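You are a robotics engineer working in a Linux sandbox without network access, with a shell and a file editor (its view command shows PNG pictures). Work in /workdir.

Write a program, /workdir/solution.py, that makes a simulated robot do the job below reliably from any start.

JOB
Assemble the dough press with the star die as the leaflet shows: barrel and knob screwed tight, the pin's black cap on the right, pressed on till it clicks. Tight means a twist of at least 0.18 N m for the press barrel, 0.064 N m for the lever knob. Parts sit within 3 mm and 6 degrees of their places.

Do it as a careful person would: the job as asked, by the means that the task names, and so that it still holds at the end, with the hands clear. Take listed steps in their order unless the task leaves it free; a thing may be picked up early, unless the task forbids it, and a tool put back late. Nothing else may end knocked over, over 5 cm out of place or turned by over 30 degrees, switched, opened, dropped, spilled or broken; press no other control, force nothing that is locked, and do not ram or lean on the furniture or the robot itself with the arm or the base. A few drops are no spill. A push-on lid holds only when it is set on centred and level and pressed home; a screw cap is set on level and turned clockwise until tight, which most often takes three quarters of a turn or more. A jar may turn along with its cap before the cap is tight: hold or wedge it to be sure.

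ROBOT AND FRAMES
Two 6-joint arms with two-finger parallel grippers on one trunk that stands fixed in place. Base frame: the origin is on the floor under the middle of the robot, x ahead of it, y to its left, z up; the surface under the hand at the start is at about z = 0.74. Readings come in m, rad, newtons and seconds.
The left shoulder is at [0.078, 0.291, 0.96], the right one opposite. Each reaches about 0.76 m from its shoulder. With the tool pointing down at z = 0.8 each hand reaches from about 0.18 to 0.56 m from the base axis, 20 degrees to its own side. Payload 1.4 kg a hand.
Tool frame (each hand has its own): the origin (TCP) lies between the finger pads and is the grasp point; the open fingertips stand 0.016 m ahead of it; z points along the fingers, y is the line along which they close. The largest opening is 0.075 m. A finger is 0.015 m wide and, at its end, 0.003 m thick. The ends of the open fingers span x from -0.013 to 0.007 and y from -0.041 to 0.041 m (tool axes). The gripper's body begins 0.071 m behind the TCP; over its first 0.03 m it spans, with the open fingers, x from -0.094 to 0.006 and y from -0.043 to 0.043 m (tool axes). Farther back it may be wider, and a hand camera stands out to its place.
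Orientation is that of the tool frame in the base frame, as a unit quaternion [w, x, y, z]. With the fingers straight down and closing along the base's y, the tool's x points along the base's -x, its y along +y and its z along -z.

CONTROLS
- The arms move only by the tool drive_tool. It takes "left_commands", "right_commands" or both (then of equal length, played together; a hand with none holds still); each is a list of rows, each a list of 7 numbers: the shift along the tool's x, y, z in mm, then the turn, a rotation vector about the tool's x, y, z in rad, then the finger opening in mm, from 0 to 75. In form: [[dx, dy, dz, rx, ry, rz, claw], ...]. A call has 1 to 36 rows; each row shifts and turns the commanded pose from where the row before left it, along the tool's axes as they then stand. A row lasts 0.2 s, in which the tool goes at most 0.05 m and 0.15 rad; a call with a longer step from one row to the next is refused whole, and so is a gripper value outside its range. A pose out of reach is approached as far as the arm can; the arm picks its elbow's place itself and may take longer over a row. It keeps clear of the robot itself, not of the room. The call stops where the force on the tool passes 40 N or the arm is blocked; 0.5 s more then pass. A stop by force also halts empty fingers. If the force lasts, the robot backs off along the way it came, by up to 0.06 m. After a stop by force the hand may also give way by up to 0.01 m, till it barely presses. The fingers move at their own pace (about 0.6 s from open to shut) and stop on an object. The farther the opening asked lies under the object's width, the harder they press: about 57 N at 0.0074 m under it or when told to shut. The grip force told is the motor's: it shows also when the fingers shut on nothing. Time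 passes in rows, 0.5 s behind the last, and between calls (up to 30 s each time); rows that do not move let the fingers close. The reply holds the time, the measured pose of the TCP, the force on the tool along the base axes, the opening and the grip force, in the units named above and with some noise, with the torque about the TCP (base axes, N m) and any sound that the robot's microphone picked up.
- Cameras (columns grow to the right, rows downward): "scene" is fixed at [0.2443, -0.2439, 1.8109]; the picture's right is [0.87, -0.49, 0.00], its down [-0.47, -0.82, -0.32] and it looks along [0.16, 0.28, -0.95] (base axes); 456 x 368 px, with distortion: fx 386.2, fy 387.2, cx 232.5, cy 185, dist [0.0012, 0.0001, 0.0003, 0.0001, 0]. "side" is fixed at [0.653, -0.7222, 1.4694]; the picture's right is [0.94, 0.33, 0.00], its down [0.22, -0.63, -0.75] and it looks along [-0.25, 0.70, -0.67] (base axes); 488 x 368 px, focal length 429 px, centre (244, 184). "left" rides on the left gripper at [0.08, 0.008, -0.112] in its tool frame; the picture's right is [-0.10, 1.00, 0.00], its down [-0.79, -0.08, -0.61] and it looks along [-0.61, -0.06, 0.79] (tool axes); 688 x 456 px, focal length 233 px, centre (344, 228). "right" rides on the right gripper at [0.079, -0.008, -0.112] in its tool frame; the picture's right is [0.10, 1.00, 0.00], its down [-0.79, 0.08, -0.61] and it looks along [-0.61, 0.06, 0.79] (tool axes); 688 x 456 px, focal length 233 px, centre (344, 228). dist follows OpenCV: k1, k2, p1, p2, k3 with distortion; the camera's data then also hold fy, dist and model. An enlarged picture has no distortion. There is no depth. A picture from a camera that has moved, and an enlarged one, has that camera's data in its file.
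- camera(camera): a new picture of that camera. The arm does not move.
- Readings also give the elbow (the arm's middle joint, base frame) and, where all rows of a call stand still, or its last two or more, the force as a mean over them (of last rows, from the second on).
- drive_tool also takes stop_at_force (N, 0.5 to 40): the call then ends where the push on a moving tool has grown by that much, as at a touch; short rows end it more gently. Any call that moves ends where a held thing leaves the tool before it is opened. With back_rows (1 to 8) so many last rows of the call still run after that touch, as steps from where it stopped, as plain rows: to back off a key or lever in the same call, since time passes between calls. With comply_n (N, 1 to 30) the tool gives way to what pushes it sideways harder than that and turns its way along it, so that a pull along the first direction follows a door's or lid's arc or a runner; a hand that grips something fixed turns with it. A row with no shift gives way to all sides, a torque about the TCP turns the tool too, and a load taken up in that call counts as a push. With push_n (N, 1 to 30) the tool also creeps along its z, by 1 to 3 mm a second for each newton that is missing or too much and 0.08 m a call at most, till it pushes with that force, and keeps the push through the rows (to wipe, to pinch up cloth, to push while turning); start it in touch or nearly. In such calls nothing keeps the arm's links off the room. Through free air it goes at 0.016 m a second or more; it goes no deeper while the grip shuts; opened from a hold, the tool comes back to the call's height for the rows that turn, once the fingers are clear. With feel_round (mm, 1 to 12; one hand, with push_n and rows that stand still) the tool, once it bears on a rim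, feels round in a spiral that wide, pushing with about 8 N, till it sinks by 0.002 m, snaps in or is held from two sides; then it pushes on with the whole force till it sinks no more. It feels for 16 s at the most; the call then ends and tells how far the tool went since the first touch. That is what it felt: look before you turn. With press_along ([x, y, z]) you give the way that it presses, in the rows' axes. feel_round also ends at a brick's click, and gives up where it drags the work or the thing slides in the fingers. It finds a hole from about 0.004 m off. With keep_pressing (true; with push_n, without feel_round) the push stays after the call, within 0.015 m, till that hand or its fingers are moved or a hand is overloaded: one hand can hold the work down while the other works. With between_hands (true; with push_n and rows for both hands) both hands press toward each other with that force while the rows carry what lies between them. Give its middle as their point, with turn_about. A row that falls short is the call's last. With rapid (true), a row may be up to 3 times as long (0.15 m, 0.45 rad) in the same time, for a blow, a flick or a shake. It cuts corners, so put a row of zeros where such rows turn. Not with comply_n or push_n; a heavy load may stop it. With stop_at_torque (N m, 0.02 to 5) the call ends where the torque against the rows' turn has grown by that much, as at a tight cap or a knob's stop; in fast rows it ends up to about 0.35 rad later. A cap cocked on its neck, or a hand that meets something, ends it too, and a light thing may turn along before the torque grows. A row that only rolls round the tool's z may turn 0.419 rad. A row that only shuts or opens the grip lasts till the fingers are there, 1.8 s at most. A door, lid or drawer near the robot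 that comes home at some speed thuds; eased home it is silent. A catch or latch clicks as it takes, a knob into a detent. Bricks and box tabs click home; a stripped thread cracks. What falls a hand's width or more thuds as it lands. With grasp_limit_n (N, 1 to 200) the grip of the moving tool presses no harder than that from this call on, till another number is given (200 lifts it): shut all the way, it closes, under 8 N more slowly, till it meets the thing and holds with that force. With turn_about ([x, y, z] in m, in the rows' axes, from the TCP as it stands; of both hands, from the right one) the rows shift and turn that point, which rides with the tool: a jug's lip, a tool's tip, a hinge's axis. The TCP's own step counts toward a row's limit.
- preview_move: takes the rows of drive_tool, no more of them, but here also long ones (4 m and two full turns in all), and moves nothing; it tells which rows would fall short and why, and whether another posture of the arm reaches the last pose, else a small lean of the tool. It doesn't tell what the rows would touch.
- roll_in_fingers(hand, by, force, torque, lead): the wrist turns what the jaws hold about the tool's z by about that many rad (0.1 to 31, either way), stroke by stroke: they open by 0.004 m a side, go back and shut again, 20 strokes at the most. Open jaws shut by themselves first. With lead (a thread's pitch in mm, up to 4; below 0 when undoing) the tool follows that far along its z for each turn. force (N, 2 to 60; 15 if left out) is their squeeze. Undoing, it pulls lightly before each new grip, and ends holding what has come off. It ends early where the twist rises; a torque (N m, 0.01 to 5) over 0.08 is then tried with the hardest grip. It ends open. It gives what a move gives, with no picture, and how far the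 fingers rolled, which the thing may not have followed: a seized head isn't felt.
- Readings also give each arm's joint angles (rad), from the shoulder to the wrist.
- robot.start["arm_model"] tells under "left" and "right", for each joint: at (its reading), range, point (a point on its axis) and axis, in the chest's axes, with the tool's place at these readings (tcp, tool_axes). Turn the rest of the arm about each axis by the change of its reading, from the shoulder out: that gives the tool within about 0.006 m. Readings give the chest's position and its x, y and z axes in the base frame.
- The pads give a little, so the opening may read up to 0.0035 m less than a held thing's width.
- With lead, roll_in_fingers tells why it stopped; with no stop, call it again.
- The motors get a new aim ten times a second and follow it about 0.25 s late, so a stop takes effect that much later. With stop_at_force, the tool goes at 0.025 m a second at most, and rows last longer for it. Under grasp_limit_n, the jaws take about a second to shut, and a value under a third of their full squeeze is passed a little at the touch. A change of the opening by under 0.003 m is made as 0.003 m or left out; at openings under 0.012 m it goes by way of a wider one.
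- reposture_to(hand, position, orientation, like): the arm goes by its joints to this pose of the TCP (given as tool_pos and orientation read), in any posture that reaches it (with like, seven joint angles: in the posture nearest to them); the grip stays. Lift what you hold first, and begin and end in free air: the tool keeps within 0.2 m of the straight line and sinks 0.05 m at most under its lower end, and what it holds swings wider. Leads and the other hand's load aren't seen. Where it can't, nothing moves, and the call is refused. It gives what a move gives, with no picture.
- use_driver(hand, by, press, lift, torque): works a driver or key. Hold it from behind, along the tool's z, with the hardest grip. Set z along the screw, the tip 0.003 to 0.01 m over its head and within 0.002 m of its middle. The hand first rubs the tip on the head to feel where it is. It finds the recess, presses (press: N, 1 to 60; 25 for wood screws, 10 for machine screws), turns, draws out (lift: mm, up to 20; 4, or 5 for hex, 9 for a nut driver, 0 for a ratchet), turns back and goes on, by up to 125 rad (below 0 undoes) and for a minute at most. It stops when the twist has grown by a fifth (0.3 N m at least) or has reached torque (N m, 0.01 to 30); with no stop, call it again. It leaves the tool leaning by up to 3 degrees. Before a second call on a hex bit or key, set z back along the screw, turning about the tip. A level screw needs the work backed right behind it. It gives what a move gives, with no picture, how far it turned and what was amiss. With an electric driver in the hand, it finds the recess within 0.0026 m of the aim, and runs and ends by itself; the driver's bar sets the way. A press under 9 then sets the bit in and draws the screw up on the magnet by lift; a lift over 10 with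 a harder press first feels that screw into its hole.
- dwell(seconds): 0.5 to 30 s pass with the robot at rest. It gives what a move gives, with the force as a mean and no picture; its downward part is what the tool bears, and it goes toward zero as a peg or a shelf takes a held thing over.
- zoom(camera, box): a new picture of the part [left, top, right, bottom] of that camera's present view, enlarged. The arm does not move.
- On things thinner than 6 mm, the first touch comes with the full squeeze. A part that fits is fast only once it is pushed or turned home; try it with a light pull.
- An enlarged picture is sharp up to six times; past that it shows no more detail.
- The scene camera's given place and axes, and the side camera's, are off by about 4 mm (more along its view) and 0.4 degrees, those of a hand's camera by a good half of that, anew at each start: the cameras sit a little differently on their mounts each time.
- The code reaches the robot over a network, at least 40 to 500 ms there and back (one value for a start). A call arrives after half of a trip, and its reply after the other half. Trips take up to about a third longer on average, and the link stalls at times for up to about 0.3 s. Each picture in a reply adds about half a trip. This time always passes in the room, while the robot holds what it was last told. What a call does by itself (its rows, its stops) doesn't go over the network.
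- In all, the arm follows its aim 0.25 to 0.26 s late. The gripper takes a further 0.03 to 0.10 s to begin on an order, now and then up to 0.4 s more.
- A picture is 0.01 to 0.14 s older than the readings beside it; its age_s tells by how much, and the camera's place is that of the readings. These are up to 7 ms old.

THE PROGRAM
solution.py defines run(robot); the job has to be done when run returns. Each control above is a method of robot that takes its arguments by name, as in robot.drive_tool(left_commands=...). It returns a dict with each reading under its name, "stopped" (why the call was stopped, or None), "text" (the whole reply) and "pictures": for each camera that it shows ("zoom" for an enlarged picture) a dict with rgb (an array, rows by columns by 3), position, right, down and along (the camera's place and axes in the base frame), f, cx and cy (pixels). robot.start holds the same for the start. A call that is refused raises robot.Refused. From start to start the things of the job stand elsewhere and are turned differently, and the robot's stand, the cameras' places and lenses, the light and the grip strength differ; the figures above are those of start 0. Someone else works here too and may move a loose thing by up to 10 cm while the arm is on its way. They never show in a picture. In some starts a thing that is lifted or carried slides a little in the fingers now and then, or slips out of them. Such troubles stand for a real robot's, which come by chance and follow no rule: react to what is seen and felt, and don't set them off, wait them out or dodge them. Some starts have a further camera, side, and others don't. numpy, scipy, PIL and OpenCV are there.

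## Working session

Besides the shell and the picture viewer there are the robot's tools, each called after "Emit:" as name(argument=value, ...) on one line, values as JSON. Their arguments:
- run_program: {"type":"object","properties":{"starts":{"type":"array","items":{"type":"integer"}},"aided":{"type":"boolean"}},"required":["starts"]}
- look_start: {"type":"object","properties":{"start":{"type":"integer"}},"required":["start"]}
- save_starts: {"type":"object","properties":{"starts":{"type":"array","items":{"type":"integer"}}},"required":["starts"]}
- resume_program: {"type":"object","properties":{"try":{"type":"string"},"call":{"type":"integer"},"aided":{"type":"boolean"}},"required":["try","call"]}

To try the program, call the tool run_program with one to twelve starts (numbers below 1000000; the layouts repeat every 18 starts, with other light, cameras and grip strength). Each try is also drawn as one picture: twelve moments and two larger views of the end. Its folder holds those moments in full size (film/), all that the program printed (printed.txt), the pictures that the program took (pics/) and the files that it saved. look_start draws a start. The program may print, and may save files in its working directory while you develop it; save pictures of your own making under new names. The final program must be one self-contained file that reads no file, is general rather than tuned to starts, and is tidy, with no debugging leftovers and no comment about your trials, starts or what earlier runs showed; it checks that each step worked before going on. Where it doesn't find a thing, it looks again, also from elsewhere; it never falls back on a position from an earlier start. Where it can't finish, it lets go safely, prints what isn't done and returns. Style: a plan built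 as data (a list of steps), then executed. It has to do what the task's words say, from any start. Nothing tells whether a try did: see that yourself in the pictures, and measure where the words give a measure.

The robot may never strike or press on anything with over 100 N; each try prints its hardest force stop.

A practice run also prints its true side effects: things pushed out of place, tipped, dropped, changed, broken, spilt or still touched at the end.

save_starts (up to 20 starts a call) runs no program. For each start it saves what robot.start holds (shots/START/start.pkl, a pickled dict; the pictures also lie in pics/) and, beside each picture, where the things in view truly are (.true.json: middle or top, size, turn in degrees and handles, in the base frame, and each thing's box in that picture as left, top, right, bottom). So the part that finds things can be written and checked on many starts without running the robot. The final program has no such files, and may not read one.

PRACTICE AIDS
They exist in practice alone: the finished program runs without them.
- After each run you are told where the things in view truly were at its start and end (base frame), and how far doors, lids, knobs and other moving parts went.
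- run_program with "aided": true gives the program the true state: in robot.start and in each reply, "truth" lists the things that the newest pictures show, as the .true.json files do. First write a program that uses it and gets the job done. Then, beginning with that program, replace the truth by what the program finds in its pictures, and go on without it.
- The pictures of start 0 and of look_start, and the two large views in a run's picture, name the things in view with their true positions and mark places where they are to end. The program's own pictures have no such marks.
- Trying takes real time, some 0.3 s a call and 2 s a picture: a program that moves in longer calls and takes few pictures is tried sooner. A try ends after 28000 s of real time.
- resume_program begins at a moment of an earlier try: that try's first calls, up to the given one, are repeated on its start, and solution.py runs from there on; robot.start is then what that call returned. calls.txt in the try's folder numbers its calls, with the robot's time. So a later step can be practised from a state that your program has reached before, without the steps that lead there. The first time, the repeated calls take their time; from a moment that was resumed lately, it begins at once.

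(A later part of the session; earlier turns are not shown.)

```bash
cd /workdir; cat src/e_vision.py src/f_arms.py
```

```text
# ---------------------------------------------------------------- pictures

# Each paint as log(red / green), log(blue / green) and log brightness, all relative to the table top.
PAINTS = {"table": (0.0, 0.0, 0.0), "wood": (0.36, -0.5, -0.25), "white": (0.15, -0.11, 0.15),
          "rust": (0.9, -1.0, -1.0), "orange": (0.78, -0.9, -0.35), "yellow": (0.3, -1.4, -0.3),
          "green": (-0.55, -0.52, -0.8), "red": (1.22, -0.1, -0.75), "blue": (-0.55, 0.5, -0.65),
          "purple": (0.47, 0.55, -0.4), "black": (0.1, -0.05, -1.45), "steel": (0.15, -0.1, -0.3),
          "hand": (0.1, -0.05, -1.1)}
PAINT_INDEX = {name: i for i, name in enumerate(PAINTS)}
PAINT_VALUES = np.array(list(PAINTS.values()))
GREY = np.array([0.13, -0.09])
TABLE_COLOUR = np.array([-0.15, 0.1, 5.05])


def colour_features(rgb):
    log = np.log(rgb + 8.0)
    return np.stack([log[..., 0] - log[..., 1], log[..., 2] - log[..., 1], log.mean(-1)], -1)


def table_colour(rgb):
    """The commonest light, bluish colour of a picture."""
    f = colour_features(cv2.blur(rgb.astype(np.float32), (5, 5))[::3, ::3]).reshape(-1, 3)
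    blueness = f[:, 1] - f[:, 0]
    f = f[(blueness > 0.08) & (blueness < 0.5) & (f[:, 0] < 0) & (f[:, 2] > 4.2)]
    if len(f) < 300:
        return TABLE_COLOUR
    blueness = f[:, 1] - f[:, 0]
    return np.median(f[blueness > np.percentile(blueness, 40)], 0)


def likeness(features, paint, palest=0.35):
    """From 0 to 1: how well colours (relative to the table) agree with paints, which gloss pales and shade darkens."""
    tint, wanted = features[..., :2] - GREY, paint[..., :2] - GREY
    square = (wanted ** 2).sum(-1)
    share = np.clip((tint * wanted).sum(-1) / np.maximum(square, 1e-6), palest, 1.5)
    off = ((tint - share[..., None] * wanted) ** 2).sum(-1) / (0.09 + 0.15 * share * np.sqrt(square)) ** 2
    light = np.maximum(np.abs(features[..., 2] - paint[..., 2] + 0.25) - 0.7, 0)
    return np.exp(-0.5 * (off + (light / 0.3) ** 2))


class View:
    """A picture with its pinhole camera; at is the camera's pose (x right, y down, z along)."""

    def __init__(self, picture, table=None):
        self.rgb = picture["rgb"].astype(np.float32)
        axes = np.array([picture["right"], picture["down"], picture["along"]]).T
        self.at = pose(Rotation.from_matrix(axes).as_matrix(), 1000 * np.array(picture["position"]))
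        self.f = np.array([picture["f"], picture.get("fy", picture["f"])])
        self.centre = np.array([picture["cx"], picture["cy"]]) - 0.5
        self.size = np.array(self.rgb.shape[1::-1])
        self.table = table_colour(self.rgb) if table is None else table

    @property
    def eye(self):
        return self.at[:3, 3]

    def pixels(self, points):
        p = carry(invert(self.at), points)
        return self.centre + self.f * p[..., :2] / np.maximum(p[..., 2:], 1.0)

    def rays(self, pixels):
        p = (np.asarray(pixels, float) - self.centre) / self.f
        return unit(np.concatenate([p, np.ones_like(p[..., :1])], -1)) @ self.at[:3, :3].T

    def at_height(self, pixels, z):
        rays = self.rays(pixels)
        return self.eye + rays * ((z - self.eye[2]) / np.minimum(rays[..., 2:], -1e-3))

    def inside(self, pixels, border=3):
        return ((pixels > border) & (pixels < self.size - 1 - border)).all(-1)

    def sample(self, pixels):
        return cv2.remap(self.rgb, pixels.astype(np.float32), None, cv2.INTER_LINEAR, borderMode=cv2.BORDER_REPLICATE)

    def features(self, rgb):
        return colour_features(rgb) - self.table

    def cast(self, bodies, pixels):
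        """For each pixel the distance to the nearest of the bodies' shapes, that shape's number and its paint."""
        rays = self.rays(pixels)
        depth, number, paint = np.full(len(rays), np.inf), np.full(len(rays), -1), np.zeros(len(rays), int)
        numbers = itertools.count()
        for body in bodies:
            eye, local = carry(invert(body.at), self.eye), rays @ body.at[:3, :3]
            for shape, index in zip(body.shapes, numbers):
                middle = shape.corners.mean(0)
                room = ((middle - eye) ** 2).sum() - ((shape.corners - middle) ** 2).sum(1).max()
                near = np.flatnonzero(local @ (middle - eye) > (np.sqrt(room) if room > 0 else -np.inf))
                if len(near):
                    t = shape.hit(eye, local[near])
                    first = near[t < depth[near]]
                    depth[first], number[first], paint[first] = t[t < depth[near]], index, PAINT_INDEX[shape.paint]
        return depth, number, paint

    def cover(self, body, others):
        """How well the picture has a body's colours where it should show, and the share of it that should."""
        pixels = self.pixels(body.corners())
        low, high = np.clip(pixels.min(0), -self.size, 2 * self.size), np.clip(pixels.max(0), -self.size, 2 * self.size)
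        grid = np.stack(np.meshgrid(*np.linspace(low, high, 44).T), -1).reshape(-1, 2)
        whole = (self.cast([body], grid)[1] >= 0).sum()
        _, number, paint = self.cast([body] + others, grid)
        shown = (number >= 0) & (number < len(body.shapes)) & self.inside(grid)
        if shown.sum() < 5:
            return 0.0, 0.0
        paint = paint[shown]
        likes = likeness(self.features(self.sample(grid[None, shown])[0]), PAINT_VALUES[paint])
        return float(np.average(likes, weights=(np.bincount(paint)[paint] + 3.0) ** -0.8)), shown.sum() / whole


class Outline:
    """The edges of a body that a view should show, and how strongly the picture has them at offsets beside."""

    def __init__(self, view, body, others, reach, spacing=4.0):
        eye = carry(invert(body.at), view.eye)
        step = max(spacing * np.linalg.norm(body.corners().mean(0) - view.eye) / view.f[0], 0.6)
        points, tangents, owners = map(np.concatenate, zip(*[(p, t, np.full(len(p), i)) for i, shape in enumerate(body.shapes)
                                                             for p, t in shape.edges(eye, step)]))
        world = carry(body.at, points)
        pixels = view.pixels(world)
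        normals = unit(view.pixels(carry(body.at, points + 0.1 * tangents)) - pixels)[:, ::-1] * [1, -1]
        keep = view.inside(pixels) & ((world - view.eye) @ view.at[:3, 2] > 20)
        points, world, pixels, normals, owners = points[keep], world[keep], pixels[keep], normals[keep], owners[keep]
        depth, number, paint = (found.reshape(3, -1) for found in
                                view.cast([body] + others, np.concatenate([pixels + k * normals for k in (-2.5, 0, 2.5)])))
        ahead, own = np.linalg.norm(world - view.eye, axis=1) - depth, number == owners
        convex, smooth = np.array([(isinstance(shape, Convex), shape.smooth) for shape in body.shapes])[owners].T
        keep = ((ahead[1] < 1.0) | (own[1] & convex)) & ((ahead < 6) | own).all(0) & own.any(0) & ~(smooth & own.all(0))
        self.view, self.reach = view, reach
        self.points, self.pixels, self.normals = points[keep], pixels[keep], normals[keep]
        self.paints = paint[[0, 2]][:, keep]
        self.worth = np.where(self.paints[0] == self.paints[1], 0.3, 1.0)
        self.scores, self.offsets = self.search() if keep.any() else np.zeros((2, 0, 2 * reach + 1))

    def search(self):
        steps = np.arange(-self.reach - 3, self.reach + 4)
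        line = self.pixels[:, None] + steps[:, None] * self.normals[:, None]
        tangents = self.normals[:, None, ::-1] * [1, -1]
        rgb = np.mean([self.view.sample(line + k * tangents) for k in (-2, -1, 0, 1, 2)], 0)
        slope = np.linalg.norm(rgb[:, 2:] - rgb[:, :-2], axis=2)
        before, peak, after = slope[:, 1:-3], slope[:, 2:-2], slope[:, 3:-1]
        offsets = steps[3:-3] + np.clip(0.5 * (after - before) / np.maximum(2 * peak - before - after, 1e-3), -0.5, 0.5)
        features = self.view.features(0.5 * (rgb[:, 1:] + rgb[:, :-1]))
        a, b = features[:, :-5], features[:, 5:]
        paint_a, paint_b = PAINT_VALUES[self.paints][:, :, None]
        fits = [np.where((index == 0)[:, None], np.maximum(likeness(f, p), 0.7 * (1 - likeness(f, other))), likeness(f, p, 0.2))
                for index, f, p, other in ((self.paints[0], a, paint_a, paint_b), (self.paints[1], b, paint_b, paint_a))]
        wanted = paint_b - paint_a
        wanted[..., 2] *= np.where(np.linalg.norm(wanted[..., :2], axis=-1) < 0.45, 0.2, 0.0)
        change = ((b - a) * [1, 1, 0.3] * unit(wanted)).sum(2) / (0.05 + 0.15 * np.linalg.norm(wanted, axis=-1))
        contrast = np.where((self.worth < 1)[:, None], np.abs(b - a)[..., 2] / 0.08, change)
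        scores = (0.25 + 0.75 * np.sqrt(fits[0] * fits[1])) * np.clip(contrast, 0, 1) * peak / (peak + 5)
        scores *= peak / np.maximum(cv2.dilate(peak, np.ones((1, 7))), 1e-3)
        return scores * (peak >= before) * (peak > after) * self.view.inside(line[:, 3:-3], 1), offsets

    def moved(self, at):
        """How far the edges lie from where they were sought if the body is at this pose."""
        return ((self.view.pixels(carry(at, self.points)) - self.pixels) * self.normals).sum(1)

    def rates(self, at, modes):
        base = self.moved(at)
        return np.stack([(self.moved(at @ step_pose(0.01 * mode)) - base) * 100 for mode in modes], 1)

    def nearest(self, moved, width):
        gaps = self.offsets - moved[:, None]
        merit = self.scores * np.exp(-0.5 * (gaps / width) ** 2)
        best = np.arange(len(gaps)), merit.argmax(1)
        return gaps[best], merit[best]


def freedom(shifts, turns, frame=None):
    """Ways a body may be off, one row for each: shifts (mm) and turns (degrees) about a frame given in the body's."""
    frame = np.eye(4) if frame is None else frame
    sizes = np.r_[np.broadcast_to(shifts, 3), np.broadcast_to(turns, 3) * DEG]
    return np.array([1000 * step_between(np.eye(4), frame @ step_pose(0.001 * row) @ invert(frame))
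                     for row in np.diag(sizes) if row.any()])


def on_its_support(body, shifts, turns):
    """The freedom of a body that stays on the level surface under it."""
    return freedom((shifts, shifts, 0), (0, 0, turns), invert(body.at) @ shift(*body.corners().mean(0)))


def around(bodies, margin):
    corners = np.concatenate([body.corners() for body in bodies])
    return np.concatenate([corners + step for step in margin * np.r_[np.eye(3), -np.eye(3)]])


class Fit:
    """The pose at which a body's edges best meet those in some views."""

    def __init__(self, views, body, modes, others=(), search=True):
        self.views, self.shapes, self.modes, self.others = views, body.shapes, modes, list(others)
        self.guess, self.amounts, self.support, self.count = body.at, np.zeros(len(modes)), 0.0, 0
        self.covariance = np.eye(len(modes))
        if search:
            self.search()
        for reach, widths in ((8, (4, 3, 2, 2)), (5, (2, 1.5, 1.2, 1, 1))):
            self.refine(reach, widths)
        self.cover, self.shown = views[0].cover(Body(self.shapes, self.at), self.others)
        self.good, self.merit = self.support > 0.42 and self.count > 15 and self.cover > 0.4, self.support * self.cover

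    @property
    def at(self):
        return self.guess @ step_pose(self.amounts @ self.modes)

    @property
    def remaining(self):
        return self.modes.T @ self.covariance @ self.modes

    def outlines(self, reach, spacing=4.0):
        found = [Outline(view, Body(self.shapes, self.at), self.others, reach, spacing) for view in self.views]
        return [o for o in found if len(o.points) > 3]

    def search(self):
        """Tries many poses within the body's freedom, in rounds that close in on the best."""
        rng = np.random.default_rng(0)
        for spread in (1.0, 0.4):
            outlines = self.outlines(36, 6.0)
            if not outlines:
                return
            rates = np.concatenate([o.rates(self.at, self.modes) for o in outlines])
            scores = np.concatenate([o.scores * o.worth[:, None] for o in outlines]).astype(np.float32)
            scores = np.pad(scores, ((0, 0), (12, 12)))
            tries, typical = np.zeros((1, len(self.modes))), np.sqrt((rates ** 2).sum(1).mean())
            for size in spread * np.array([1.0, 0.4, 0.15]):
                blur = float(np.clip(0.2 * size * typical, 1.2, 4.0))
                soft = cv2.GaussianBlur(scores, (0, 1), blur) * blur * 2.5
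                tries = np.r_[tries, tries[rng.integers(len(tries), size=1500)] + size * rng.normal(size=(1500, len(self.modes)))]
                columns = np.clip(np.rint(tries @ rates.T).astype(int) + 48, 0, 96)
                merit = np.minimum(soft, 0.8)[np.arange(len(soft)), columns].mean(1)
                tries = tries[np.argsort(0.004 * ((tries + self.amounts) ** 2).sum(1) - merit)[:12]]
            self.amounts = self.amounts + tries[0]

    def refine(self, reach, widths):
        outlines = self.outlines(reach)
        if not outlines:
            self.support = 0.0
            return
        rates = np.concatenate([o.rates(self.at, self.modes) for o in outlines])
        worth = np.concatenate([o.worth for o in outlines])
        for width in widths:
            gaps, merit = map(np.concatenate, zip(*[o.nearest(o.moved(self.at), width) for o in outlines]))
            weights = merit * worth / (1.5 * width) ** 2
            self.covariance = np.linalg.inv(rates.T @ (rates * weights[:, None]) + np.eye(len(self.modes)))
            self.amounts = self.amounts + self.covariance @ (rates.T @ (weights * gaps) - self.amounts)
        self.support, self.count = float(np.average(np.minimum(merit / 0.4, 1), weights=worth)), len(worth)


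# ---------------------------------------------------------------- where the hands truly are

def root(covariance):
    """Rows whose sum, each taken a normally distributed number of times, has this covariance."""
    return np.linalg.cholesky(covariance).T


def spread(shifts, turns_in_degrees):
    return np.diag(np.r_[np.broadcast_to(shifts, 3), np.broadcast_to(turns_in_degrees, 3) * DEG] ** 2)


class Calibration:
    """A Kalman filter for what the readings miss, fed by views of the stand.

    For each arm it holds the joints' offsets and gains, the foot's place and the camera's mount; then the stand's place.
    """
    ARM_SPREAD = np.r_[np.array([1, 1, 1, 2.5, 2, 2.5]) * DEG, [0.012] * 6, 6, 6, 3, 2.2, 2.2, 2.2, [0.25 * DEG] * 3]
    TYPICAL_JOINTS = np.array([0, 0.7, -0.2, 0.8, 0, 0])
    SLICES = {"left": slice(0, 21), "right": slice(21, 42)}

    def __init__(self):
        self.state = np.zeros(45)
        self.covariance = np.diag(np.r_[self.ARM_SPREAD, self.ARM_SPREAD, 0, 0, 0] ** 2)

    def frames(self, hand, joints, state=None):
        own = (self.state if state is None else state)[self.SLICES[hand]]
        true_joints = joints + own[:6] + own[6:12] * (joints - self.TYPICAL_JOINTS)
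        return [shift(*own[12:15]) @ frame for frame in joint_frames(hand, true_joints)]

    def joints(self, hand, tool):
        """What the joints read when the tool truly is at this pose."""
        own = self.state[self.SLICES[hand]]
        return (joints_for(hand, shift(*-own[12:15]) @ tool) - own[:6] + own[6:12] * self.TYPICAL_JOINTS) / (1 + own[6:12])

    def camera(self, arm, state=None):
        own = (self.state if state is None else state)[self.SLICES[arm.hand]]
        return self.frames(arm.hand, arm.joints, state)[-1] @ arm.mount @ step_pose(own[15:21])

    def set_stand(self, at, doubt):
        self.state[42:] = at[0, 3], at[1, 3], yaw_of(at)
        self.covariance[42:], self.covariance[:, 42:] = 0, 0
        self.doubt_stand(doubt)

    def doubt_stand(self, doubt):
        self.covariance[42:, 42:] += np.diag([doubt, doubt, doubt / 100]) ** 2

    def stand(self, state=None):
        return on_table(*(self.state if state is None else state)[42:])

    def rates(self, sight):
        """How a pose in a camera's frame, given as a function of the state, changes with the state."""
        base = sight(self.state)
        return np.array([step_between(base, sight(self.state + step)) for step in 1e-4 * np.eye(45)]).T * 1e4

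    def doubt(self, sight):
        rates = self.rates(sight)
        return rates @ self.covariance @ rates.T + spread(0.7, 0.2)

    def learn(self, sight, seen, doubt, remaining):
        """Takes in a seen pose, whose covariance was doubt before the fit and is remaining after it."""
        rates, before = self.rates(sight), self.state
        gain = self.covariance @ rates.T @ np.linalg.inv(doubt)
        for _ in range(3):
            self.state = before + gain @ (step_between(sight(self.state), seen) + rates @ (self.state - before))
        self.covariance = self.covariance - gain @ (doubt - remaining) @ gain.T


# ---------------------------------------------------------------- the arms

OPEN = 75.0
STIFFNESS = np.array([80, 80, 80, 10, 10, 10])


class Lag:
    """How far each joint rests behind its aim: a bias, and the trail of its friction against its last motion."""

    def __init__(self):
        self.state = np.c_[np.zeros(6), [0.005, 0.012, 0.009, 0.008, 0.006, 0.006]]
        self.covariance = np.tile(np.diag([0.008, 0.003]) ** 2, (6, 1, 1))

    def at(self, signs):
        return self.state[:, 0] + signs * self.state[:, 1]

    def doubt_bias(self):
        self.covariance[:, 0, 0] += 0.015 ** 2

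    def learn(self, signs, moved, lags):
        surprises = lags - self.at(signs)
        for j in np.flatnonzero((signs * moved > 0.002) | (signs * surprises > 0.004)):
            rates, doubt = np.array([1, signs[j]]), self.covariance[j] + np.eye(2) * 0.001 ** 2
            variance = rates @ doubt @ rates + 0.0035 ** 2
            gain = doubt @ rates / variance
            self.state[j] += gain * np.clip(surprises[j], -2.5 * variance ** 0.5, 2.5 * variance ** 0.5)
            self.covariance[j] = doubt - np.outer(gain, rates @ doubt)


class Arm:
    """An arm's readings, the joint angles it was last told (aim), and the part that it holds, in the tool frame."""

    def __init__(self, hand, start, calibration):
        self.hand, self.calibration, self.lag = hand, calibration, Lag()
        self.read(start)
        self.aim, self.claw, self.part, self.width, self.load = self.joints, OPEN, None, 0.0, None
        self.mount = invert(tool_at(hand, self.joints)) @ View(start["pictures"][hand]).at

    def read(self, reply):
        side = SIDES[self.hand]
        joints = (np.delete(reply[self.hand + "_joint angles"], 2) - np.pi / 2 * np.array([0, 0, 1, 0, 1, 0])) * [-side, 1, 1, 1, side, -side]
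        place = tool_at(self.hand, joints)[:3, 3]
        rates = jacobian(self.hand, joints, place)[:3]
        self.joints = joints + np.linalg.pinv(rates) @ (reply[self.hand + "_tool_pos"] - place / 1000)
        self.gap = 1000 * reply[self.hand + "_finger_gap"]
        self.force, self.torque = np.array(reply[self.hand + "_force"]), np.array(reply[self.hand + "_torque"])

    @property
    def tool(self):
        return self.calibration.frames(self.hand, self.joints)[-1]

    @property
    def tip(self):
        """The point of the held part that goes in first, in the tool frame."""
        return carry(self.load.at, (0, 72 if self.part == "lever" else 0, 0))

    def joints_for(self, tool):
        return self.calibration.joints(self.hand, tool)

    def balls(self, joints, gap=None, load=None):
        """For a stack of postures, the balls that cover the arm, its hand and a load."""
        frames = self.calibration.frames(self.hand, np.atleast_2d(joints))
        carried = hand_balls(max(self.gap, self.claw) if gap is None else gap)
        carried = carried if load is None else np.r_[carried, load.balls()]
        return np.concatenate([carry_balls(frames[-1], carried), link_balls(frames)], 1)

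    def gaps(self, balls):
        """The free space between each ball and this arm."""
        own = self.balls(self.joints, load=self.load)[0]
        own = np.r_[own[own[:, 3] > 5], own[own[:, 3] <= 5][::5] + [0, 0, 0, 5]]
        out, reach = np.full(len(balls), ROOMY), balls[:, 3:] + 50 + ROOMY
        near = np.flatnonzero(((balls[:, :3] > own[:, :3].min(0) - reach) & (balls[:, :3] < own[:, :3].max(0) + reach)).all(1))
        if len(near):
            out[near] = np.minimum((cdist(balls[near, :3], own[:, :3]) - own[:, 3]).min(1) - balls[near, 3], ROOMY)
        return out

    def line(self, tool, pace=10.0, about=(0, 0, 0)):
        """Postures, one a row, that take a point of the tool straight to its place at that pose, pace mm a row."""
        a, b = self.tool @ shift(*about), tool @ shift(*about)
        step = step_between(a, b)
        count = int(max(np.linalg.norm(step[:3]), 250 * np.linalg.norm(step[3:])) / pace) + 1
        return self.joints_for(np.array([a @ step_pose(step * (i + 1) / count) for i in range(count)]) @ invert(shift(*about)))

    def lead(self, path, knock=0.0):
        """Aims that make the joints follow a path in spite of friction, and the way in which each turns last.

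        Slight knocks keep slow joints from sticking.
        """
        path = np.r_[[self.joints], path]
        signs = np.sign(np.diff(path, axis=0)) * (np.ptp(path, axis=0) > 0.002)
        signs = np.r_[signs[:1], signs]
        aims = path + self.lag.at(signs)
        if knock:
            aims = np.r_[aims + knock * signs * (-1) ** np.arange(len(aims))[::-1, None], aims[-1:]]
        return aims, signs[-1]

    def strain(self, joints, force, about=(0, 0, 0), torque=(0, 0, 0)):
        """How far the aim has to lie beyond a posture for a point of the tool to exert a force (base axes)."""
        rates = jacobian(self.hand, joints, carry(tool_at(self.hand, joints), about))
        return rates.T @ np.r_[force, torque] / STIFFNESS

    def paced(self, aims):
        """The aims, with more between them where a step is too long for a row."""
        aims = np.r_[[self.aim], aims]
        counts = (row_lengths(self.hand, aims) / 47).astype(int) + 1
        return np.concatenate([np.linspace(a, b, count + 1)[1:] for a, b, count in zip(aims, aims[1:], counts)])

    def rows(self, aims):
        tools = tool_at(self.hand, np.r_[[self.aim], aims])
        return [[*map(float, step_between(a, b)), float(self.claw)] for a, b in zip(tools, tools[1:])]


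def row_lengths(hand, postures):
    """The tool's steps between postures in mm, with turns counted as the robot limits them."""
    tools = tool_at(hand, postures)
    steps = np.array([step_between(a, b) for a, b in zip(tools, tools[1:])])
    return np.maximum(np.linalg.norm(steps[:, :3], axis=1), 333 * np.linalg.norm(steps[:, 3:], axis=1))


def eased(hand, postures, pace):
    """Postures, one a row, that lead through the given ones with a soft start and stop, at most pace mm a row."""
    fine = np.concatenate([postures[:1]] + [np.linspace(a, b, 13)[1:] for a, b in zip(postures, postures[1:])])
    way = np.r_[0, np.cumsum(row_lengths(hand, fine) + 1e-6)]
    speeds = np.ones(int(way[-1] / pace) + 2)
    speeds[[0, -1]] = 0.5
    marks = np.cumsum(speeds) / speeds.sum() * way[-1]
    return np.stack([np.interp(marks, way, column) for column in fine.T], 1)
```

```bash
cd /workdir; cat src/g_cell.py src/h_survey.py
```

```text
# ---------------------------------------------------------------- moving and looking

class Cell:
    """The robot and what it knows of the things before it."""

    def __init__(self, robot):
        self.robot, self.calibration = robot, Calibration()
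        self.arms = {hand: Arm(hand, robot.start, self.calibration) for hand in SIDES}
        self.table_colours = {name: View(picture).table for name, picture in robot.start["pictures"].items()}
        self.loose, self.mounted, self.clutter = {}, {}, []
        self.backdrop, self.occupied = Backdrop(), np.zeros(GRID.shape[:2], bool)
        self.random, self.heard = np.random.default_rng(0), ""

    @property
    def stand(self):
        return self.calibration.stand()

    def other(self, arm):
        return next(other for other in self.arms.values() if other is not arm)

    def bodies(self, without=()):
        """The parts that no hand holds. Loose ones are known in the base frame, mounted ones in the stand's."""
        poses = {"stand": self.stand, **self.loose, **{name: self.stand @ at for name, at in self.mounted.items()}}
        held = [arm.part for arm in self.arms.values()]
        return [Body(SHAPES[name], at) for name, at in poses.items() if name not in without and name not in held]

    def clearance(self, arm, joints, gap=None, load=None, without=(), alone=False):
        """For each posture, the free space to the things around and that to the table."""
        balls = arm.balls(joints, gap, load)
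        flat = balls.reshape(-1, 4)
        things = self.bodies(without) + self.clutter + [self.backdrop, ROOM] + ([] if alone else [self.other(arm)])
        gaps = np.min([thing.gaps(flat) for thing in things], 0).reshape(balls.shape[:2])
        return gaps.min(1), (balls[..., 2] - balls[..., 3]).min(1) - TABLE_Z

    # ------------------------------------------------------------ moves

    def drive(self, aims, **options):
        """Plays aims for one arm or both, a row each; returns why it was stopped, if it was."""
        if not all(np.isfinite(path).all() and joint_room(path).min() > -0.15 for path in aims.values()):
            raise Trouble("a move leads out of reach")
        aims = {arm: arm.paced(path) for arm, path in aims.items()}
        count = max(map(len, aims.values()))
        aims = {arm: np.r_[path, np.repeat(path[-1:], count - len(path), 0)] for arm, path in aims.items()}
        for first in range(0, count, 36):
            pieces = {arm: path[first:first + 36] for arm, path in aims.items()}
            reply = self.robot.drive_tool(**{arm.hand + "_commands": arm.rows(piece) for arm, piece in pieces.items()}, **options)
            self.take_in(reply)
            for arm, piece in pieces.items():
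                arm.aim = piece[-1]
                if reply["stopped"]:
                    arm.aim = arm.joints
                    arm.lag.doubt_bias()
            if reply["stopped"]:
                return reply["stopped"]
        return None

    def take_in(self, reply):
        self.heard += reply["text"]
        for arm in self.arms.values():
            if arm.hand + "_tool_pos" in reply:
                arm.read(reply)

    def move(self, arm, path, knock=0.0, free=False):
        """Follows postures; a slow move through free air also tells how the joints lag."""
        before, (aims, signs) = arm.joints, arm.lead(path, knock)
        stopped = self.drive({arm: aims})
        if stopped:
            raise Trouble(f"the {arm.hand} arm was stopped: {stopped}")
        if free:
            arm.lag.learn(signs, arm.joints - before, arm.aim - arm.joints)

    def glide(self, arm, tool, pace=3.0, about=(0, 0, 0), free=True):
        self.move(arm, arm.line(tool, pace, about), 0.004, free)

    def settle(self, arm, tool, within=1.5, about=(0, 0, 8)):
        """Goes straight to a pose in free air until a point of the tool is near enough; returns how far off it is."""
        def off():
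            return np.linalg.norm((carry(arm.tool, about) - carry(tool, about)) * [1, 1, 0.7])

        if off() > 20:
            self.move(arm, arm.line(blend(arm.tool, tool, 1 - 9 / off()), 12, about), free=True)
        for _ in range(4):
            self.glide(arm, tool, about=about)
            if off() < within:
                break
        return off()

    def relax(self, arm):
        """Takes the strain out of an arm."""
        self.drive({arm: np.linspace(arm.aim, arm.joints + arm.lag.at(0), 4)[1:]})

    def set_claw(self, arm, claw, **options):
        arm.claw = claw
        self.drive({arm: np.array([arm.aim])}, **options)

    def is_free(self, arm, postures, ends):
        """Whether a path keeps its distance, which may be less near its ends."""
        path = np.r_[postures[:1], eased(arm.hand, postures, 14.0)]
        if joint_room(path).min() < min(0.02, joint_room(postures[[0, -1]]).min() - 1e-6):
            return False
        way = 14.0 * np.arange(len(path))
        need = np.minimum(np.minimum(ends[0] + 0.1 * way, ends[1] + 0.1 * way[::-1]) - 3, 16)
        return all((np.minimum(*self.clearance(arm, path[i::4], load=arm.load)) >= need[i::4]).all()
                   for i in range(min(4, len(path))))

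    def route(self, arm, goal):
        """Postures to pass through on a free way to a goal posture."""
        start = arm.joints
        ends = np.minimum(*self.clearance(arm, np.array([start, goal]), load=arm.load))
        if self.is_free(arm, np.array([start, goal]), ends):
            return np.array([start, goal])
        for count, size in ((1, 0.12), (2, 0.12), (1, 0.3), (2, 0.25), (3, 0.3), (2, 0.5)):
            shares = np.sort(self.random.uniform(-0.1, 1.1, (150, count, 1)), 1).clip(0, 1)
            vias = start + shares * (goal - start) + size * (self.random.normal(size=(150, count, 6)) - [0, 0.8, 0, 0.6, 0, 0])
            routes = sorted((np.r_[[start], via, [goal]] for via in vias if joint_room(via).min() > 0.05),
                            key=lambda postures: np.linalg.norm(np.diff(postures, axis=0) * [2, 2, 1.5, 1, 1, 0.7], axis=1).sum())
            for postures in routes[:70]:
                if (np.minimum(*self.clearance(arm, postures[1:-1], load=arm.load)).min() > 18
                        and self.is_free(arm, postures, ends)):
                    return postures
        raise Trouble(f"no free way for the {arm.hand} arm")

    def travel(self, arm, tool, pace=38.0):
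        goal = arm.joints_for(tool)
        if joint_room(goal) < 0:
            raise Trouble("a place is out of reach")
        self.move(arm, eased(arm.hand, self.route(arm, goal), pace))

    # ------------------------------------------------------------ looks

    def picture(self, camera, whole=None, points=None, most=3.0):
        """A new view from a camera; given its whole view and some points, enlarged on these."""
        if points is not None:
            pixels = whole.pixels(points)
            low, high = np.clip(pixels.min(0), 0, whole.size), np.clip(pixels.max(0), 0, whole.size)
            size = whole.size * max(((high - low) / whole.size).max(), 1 / most)
            if size[0] < 0.85 * whole.size[0]:
                corner = np.clip((low + high - size) / 2, 0, whole.size - size)
                box = [int(v) for v in (*corner, *(corner + size))]
                return View(self.robot.zoom(camera=camera, box=box)["pictures"]["zoom"], self.table_colours[camera])
        return View(self.robot.camera(camera=camera)["pictures"][camera], self.table_colours[camera])

    def blank_view(self, arm):
        view = View(self.robot.start["pictures"][arm.hand], self.table_colours[arm.hand])
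        view.at = self.calibration.camera(arm)
        return view

    def look(self, arm, bodies=None, margin=12.0, most=3.0):
        """A view from a hand's camera, enlarged on some bodies."""
        view = self.picture(arm.hand, self.blank_view(arm), bodies and around(bodies, margin), most)
        view.at = self.calibration.camera(arm)
        return view

    def hiding(self, without):
        """All that may hide a part from a camera."""
        hands = [Body(hand_shapes(arm.gap), arm.tool) for arm in self.arms.values()]
        loads = [Body(arm.load.shapes, arm.tool @ arm.load.at) for arm in self.arms.values() if arm.load and arm.part not in without]
        return self.bodies(without) + hands + loads

    def sight(self, arm, view, shapes, place, own_doubt, without, least=0.0):
        """Fits shapes whose pose is a function of the calibration's state, and learns from it. Returns the pose or None."""
        def relative(state):
            return invert(self.calibration.camera(arm, state)) @ place(state)

        view.at = self.calibration.camera(arm)
        doubt = self.calibration.doubt(relative) + own_doubt
        fit = Fit([view], Body(shapes, place(self.calibration.state)), root(doubt), self.hiding(without))
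        if not fit.good or fit.support < least:
            return None
        seen = invert(view.at) @ fit.at
        self.calibration.learn(relative, seen, doubt, fit.remaining)
        view.at = self.calibration.camera(arm)
        return view.at @ seen

    def see_stand(self, arm, view=None):
        view = view or self.look(arm, [Body(SHAPES["stand"], self.stand)])
        return self.sight(arm, view, SHAPES["stand"], self.calibration.stand, spread(0.3, 0.2), ["stand"], 0.55)

    def see_loose(self, arm, name, doubt=5.0, view=None):
        at = self.loose[name]
        view = view or self.look(arm, [Body(SHAPES[name], at)], 2.5 * doubt + 6)
        middle = on_table(*Body(SHAPES[name], at).corners().mean(0)[:2])
        modes = freedom((doubt, doubt, 0), (0, 0, doubt), invert(at) @ middle)
        seen = self.sight(arm, view, SHAPES[name], lambda state: at, modes.T @ modes, [name])
        if seen is not None:
            moved = seen @ invert(at) @ middle
            self.loose[name] = on_table(*moved[:2, 3], yaw_of(moved)) @ invert(middle) @ at
        return seen

    def see_mounted(self, arm, name, at, shifts=2.0, tilts=2.0):
        """Where a part that should be at this pose in the stand's frame is seen to be, or None."""
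        stand = self.see_stand(arm)
        if stand is None:
            return None
        body = Body(SHAPES[name], stand @ at)
        view = self.look(arm, [body], 6 + 2 * np.max(shifts))
        fit = Fit([view], body, freedom(shifts, (tilts, tilts, tilts)), self.hiding([name]))
        return invert(stand) @ fit.at if fit.good else None

    def see_load(self, arm, view=None, doubt=1.0):
        """Measures how the held part sits in the fingers; False if it is not seen there."""
        body = Body(arm.load.shapes, arm.tool @ arm.load.at)
        view = view or self.look(arm, [body], 6 * doubt + 4, 5.0)
        view.at = self.calibration.camera(arm)
        modes = freedom(np.array([2 * doubt, 1.5, 2 * doubt]), (0.7, 2 * doubt, 0.7), invert(arm.load.at))
        fit = Fit([view], body, modes, self.hiding([arm.part]))
        if not fit.good:
            return False
        arm.load.at = invert(arm.tool) @ fit.at
        return True


# ---------------------------------------------------------------- finding things

GRID = np.stack(np.meshgrid(np.arange(150.0, 901, 5), np.arange(-480.0, 481, 5), [TABLE_Z], indexing="ij"), -1)[:, :, 0]


def disc(radius):
    return cv2.getStructuringElement(cv2.MORPH_ELLIPSE, (2 * radius + 1,) * 2)


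class Backdrop:
    """The boards that lean back behind the work: for each y of the grid, the x at which they meet the table."""

    def __init__(self):
        self.foot = np.full(GRID.shape[1], GRID[-1, 0, 0])

    def beyond(self, points):
        return points[..., 0] - np.interp(points[..., 1], GRID[0, :, 1], self.foot)

    def gaps(self, balls):
        return np.minimum(0.82 * (0.7 * (balls[:, 2] - TABLE_Z) - self.beyond(balls)) - balls[:, 3], ROOMY)


class Scan:
    """A whole view from one camera, in which things are sought."""

    def __init__(self, cell, arm=None):
        self.cell, self.arm = cell, arm
        self.view = cell.look(arm) if arm else cell.picture("scene")
        self.features = self.view.features(cv2.GaussianBlur(self.view.rgb, (0, 0), 0.6))
        self.open = np.ones(self.features.shape[:2], np.uint8)
        for hider in (other for other in cell.arms.values() if other is not arm):
            balls = hider.balls(hider.joints, load=hider.load)[0]
            depths = (balls[:, :3] - self.view.eye) @ self.view.at[:3, 2]
            for pixel, radius, depth in zip(self.view.pixels(balls[:, :3]), balls[:, 3], depths):
                if depth > 60:
                    cv2.circle(self.open, tuple(pixel.astype(int).tolist()), int(self.view.f[0] * (radius + 10) / depth), 0, -1)
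        if arm:
            self.open[self.covered([Body(hand_shapes(arm.gap), arm.tool)], 4)] = 0

    def covered(self, bodies, margin, paints=PAINTS):
        """The pixels that those shapes of some bodies cover which have one of these paints."""
        mask = np.zeros_like(self.open)
        for body, shape in ((body, shape) for body in bodies for shape in body.shapes if shape.paint in paints):
            points = carry(body.at, shape.balls()[:, :3] if isinstance(shape, Turned) else shape.corners)
            cv2.fillConvexPoly(mask, cv2.convexHull(self.view.pixels(points).clip(-3000, 3000).round().astype(np.int32)), 1)
        return cv2.dilate(mask, disc(margin)) > 0

    def like(self, paint):
        return likeness(self.features, PAINT_VALUES[PAINT_INDEX[paint]], 0.55).astype(np.float32)

    def from_above(self, image):
        return cv2.remap(image.astype(np.float32), self.view.pixels(GRID).astype(np.float32), None, cv2.INTER_LINEAR) > 0.5

    def table_top(self):
        """The cells of the grid that show bare table, and those that lie within its edges."""
        tint = (self.features[..., 1] - self.features[..., 0] + 0.14) / 0.1
        bare = self.from_above((tint > 0) * (np.abs(self.features[..., :2]).max(-1) < 0.22) * self.open)
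        points = np.argwhere(cv2.erode(bare.astype(np.uint8), disc(3)))[:, ::-1]
        within = np.zeros(bare.shape, np.uint8)
        if len(points):
            cv2.fillConvexPoly(within, cv2.convexHull(points.astype(np.int32)), 1)
        return bare, within > 0

    def map_backdrop(self):
        shown = self.from_above(self.open * ~self.covered(self.cell.bodies(), 2))
        pale = self.from_above(self.like("white")) & ~self.table_top()[0] & shown & (GRID[..., 0] > 560)
        board = cv2.morphologyEx(cv2.morphologyEx(pale.astype(np.uint8), cv2.MORPH_OPEN, disc(1)), cv2.MORPH_CLOSE, disc(2))
        count, labels, stats, _ = cv2.connectedComponentsWithStats(board)
        board = (stats[labels, cv2.CC_STAT_AREA] > 500) & (labels > 0)
        foot = np.where(board, GRID[..., 0], GRID[-1, 0, 0]).min(0)
        self.cell.backdrop.foot = minimum_filter1d(median_filter(foot, 15), 17) - 3

    def map_clutter(self):
        """Takes whatever else stands on the table for a prism as high as the parts are."""
        cell, (bare, within) = self.cell, self.table_top()
        shown = self.from_above(self.open * ~self.covered(cell.bodies(), 3))
        cell.occupied = np.where(shown, within & ~bare & (cell.backdrop.beyond(GRID) < -10), cell.occupied)
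        solid = cv2.morphologyEx(cell.occupied.astype(np.uint8), cv2.MORPH_OPEN, disc(3))
        count, labels = cv2.connectedComponents(solid)
        outlines = [GRID[cv2.dilate((labels == label).astype(np.uint8), disc(1)) > 0] for label in range(1, count)]
        cell.clutter = [Body([Convex("white", np.r_[points, points + 66 * EZ])], np.eye(4))
                        for points in (points[ConvexHull(points[:, :2]).vertices] for points in outlines)]

    def patches(self, name, like):
        """The pixels in the middle of the likeliest patches of a thing's paint."""
        size = np.ptp(SHAPES[name][-1 if name == "pin" else 0].corners, axis=0)[:2].prod() ** 0.5
        blur = max(0.3 * size * self.view.f[0] / (self.view.eye[2] - TABLE_Z), 1.0)
        heap = cv2.GaussianBlur(like, (0, 0), blur) - 0.7 * cv2.GaussianBlur(like, (0, 0), 2.5 * blur)
        peaks = np.argwhere((heap == cv2.dilate(heap, disc(int(2 * blur)))) & (heap > max(0.06, 0.3 * heap.max())))
        return peaks[np.argsort(-heap[tuple(peaks.T)])[:4], ::-1]

    def match(self, body, paint, like, others):
        """Slides a body over the table to where its paint best covers a patch; returns how well, and the pose."""
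        pixels = self.view.pixels(body.corners())
        middle, step = (pixels.min(0) + pixels.max(0)) / 2, max(np.ptp(pixels, axis=0).max() / 30, 0.7)
        grid = middle + step * np.stack(np.meshgrid(*[np.arange(-32, 33)] * 2), -1)
        _, number, paints = self.view.cast([body] + others, grid[14:-14, 14:-14].reshape(-1, 2))
        mask = ((number >= 0) & (number < len(body.shapes)) & (paints == PAINT_INDEX[paint])).reshape(37, 37).astype(np.float32)
        patch = cv2.remap(like, grid.astype(np.float32), None, cv2.INTER_LINEAR)
        merits = cv2.matchTemplate(patch, 1.8 * mask - 0.8 * cv2.dilate(mask, disc(3)), cv2.TM_CCORR) / max(mask.sum(), 20)
        best = np.array(np.unravel_index(merits.argmax(), merits.shape))[::-1] - 14
        a, b = self.view.at_height([middle, middle + step * best], body.corners()[:, 2].mean())
        return merits.max(), shift(*b - a) @ body.at

    def guesses(self, name):
        """Poses that a thing may have, the likeliest first."""
        cell, paint = self.cell, SHAPES[name][-1 if name == "pin" else 0].paint
        others = cell.bodies([name])
        alike = [other for other, value in PAINTS.items() if likeness(np.array(value), PAINT_VALUES[PAINT_INDEX[paint]]) > 0.2]
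        like = self.like(paint) * self.open * ~self.covered(others, 1, alike)
        places = self.view.at_height(np.stack(np.meshgrid(*map(np.arange, self.view.size)), -1), TABLE_Z + 15)
        like *= (places[..., 0] > 160) & (np.abs(places[..., 1]) < 500) & (cell.backdrop.beyond(places) < 5)
        found = []
        for pixel, rest in itertools.product(self.patches(name, like), RESTS[name]):
            corners = carry(rest, SHAPES[name][-1 if name == "pin" else 0].corners)
            place = self.view.at_height(pixel, TABLE_Z + corners[:, 2].mean())
            yaws = [0] if is_round(name, rest) else np.arange(0, 90 if name == "block" else 360, 15) * DEG
            tried = [self.match(Body(SHAPES[name], on_table(*place[:2], yaw) @ rest), paint, like, others) for yaw in yaws]
            merits = np.array([merit for merit, _ in tried])
            found += [tried[i] for i in np.flatnonzero(merits == maximum_filter1d(merits, 7, mode="wrap"))]
        least = max([0.2] + [0.6 * merit for merit, _ in found])
        return [at for merit, at in sorted(found, key=lambda pair: -pair[0])[:6] if merit > least]

    def locate(self, name):
        """The pose of a thing, made out in enlarged views of its likeliest places, or None."""
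        cell, best, view = self.cell, None, None
        for at in self.guesses(name):
            body = Body(SHAPES[name], at)
            if view is None or not view.inside(view.pixels(body.corners())).all():
                view = cell.look(self.arm, [body], 25) if self.arm else cell.picture("scene", self.view, around([body], 25), 5.0)
            fit = Fit([view], body, on_its_support(body, 4.0, 6.0), cell.hiding([name]))
            if fit.good and fit.cover > 0.55 and fit.support > 0.5 and (best is None or fit.merit > best.merit):
                best = fit
        return best and best.at

    def is_gone(self, body, name):
        middle = self.view.pixels(body.corners().mean(0))
        if not self.view.inside(middle) or not self.open[self.covered([body], 0)].all():
            return False
        cover, shown = self.view.cover(body, self.cell.bodies([name]))
        return shown > 0.5 and cover < 0.4
```

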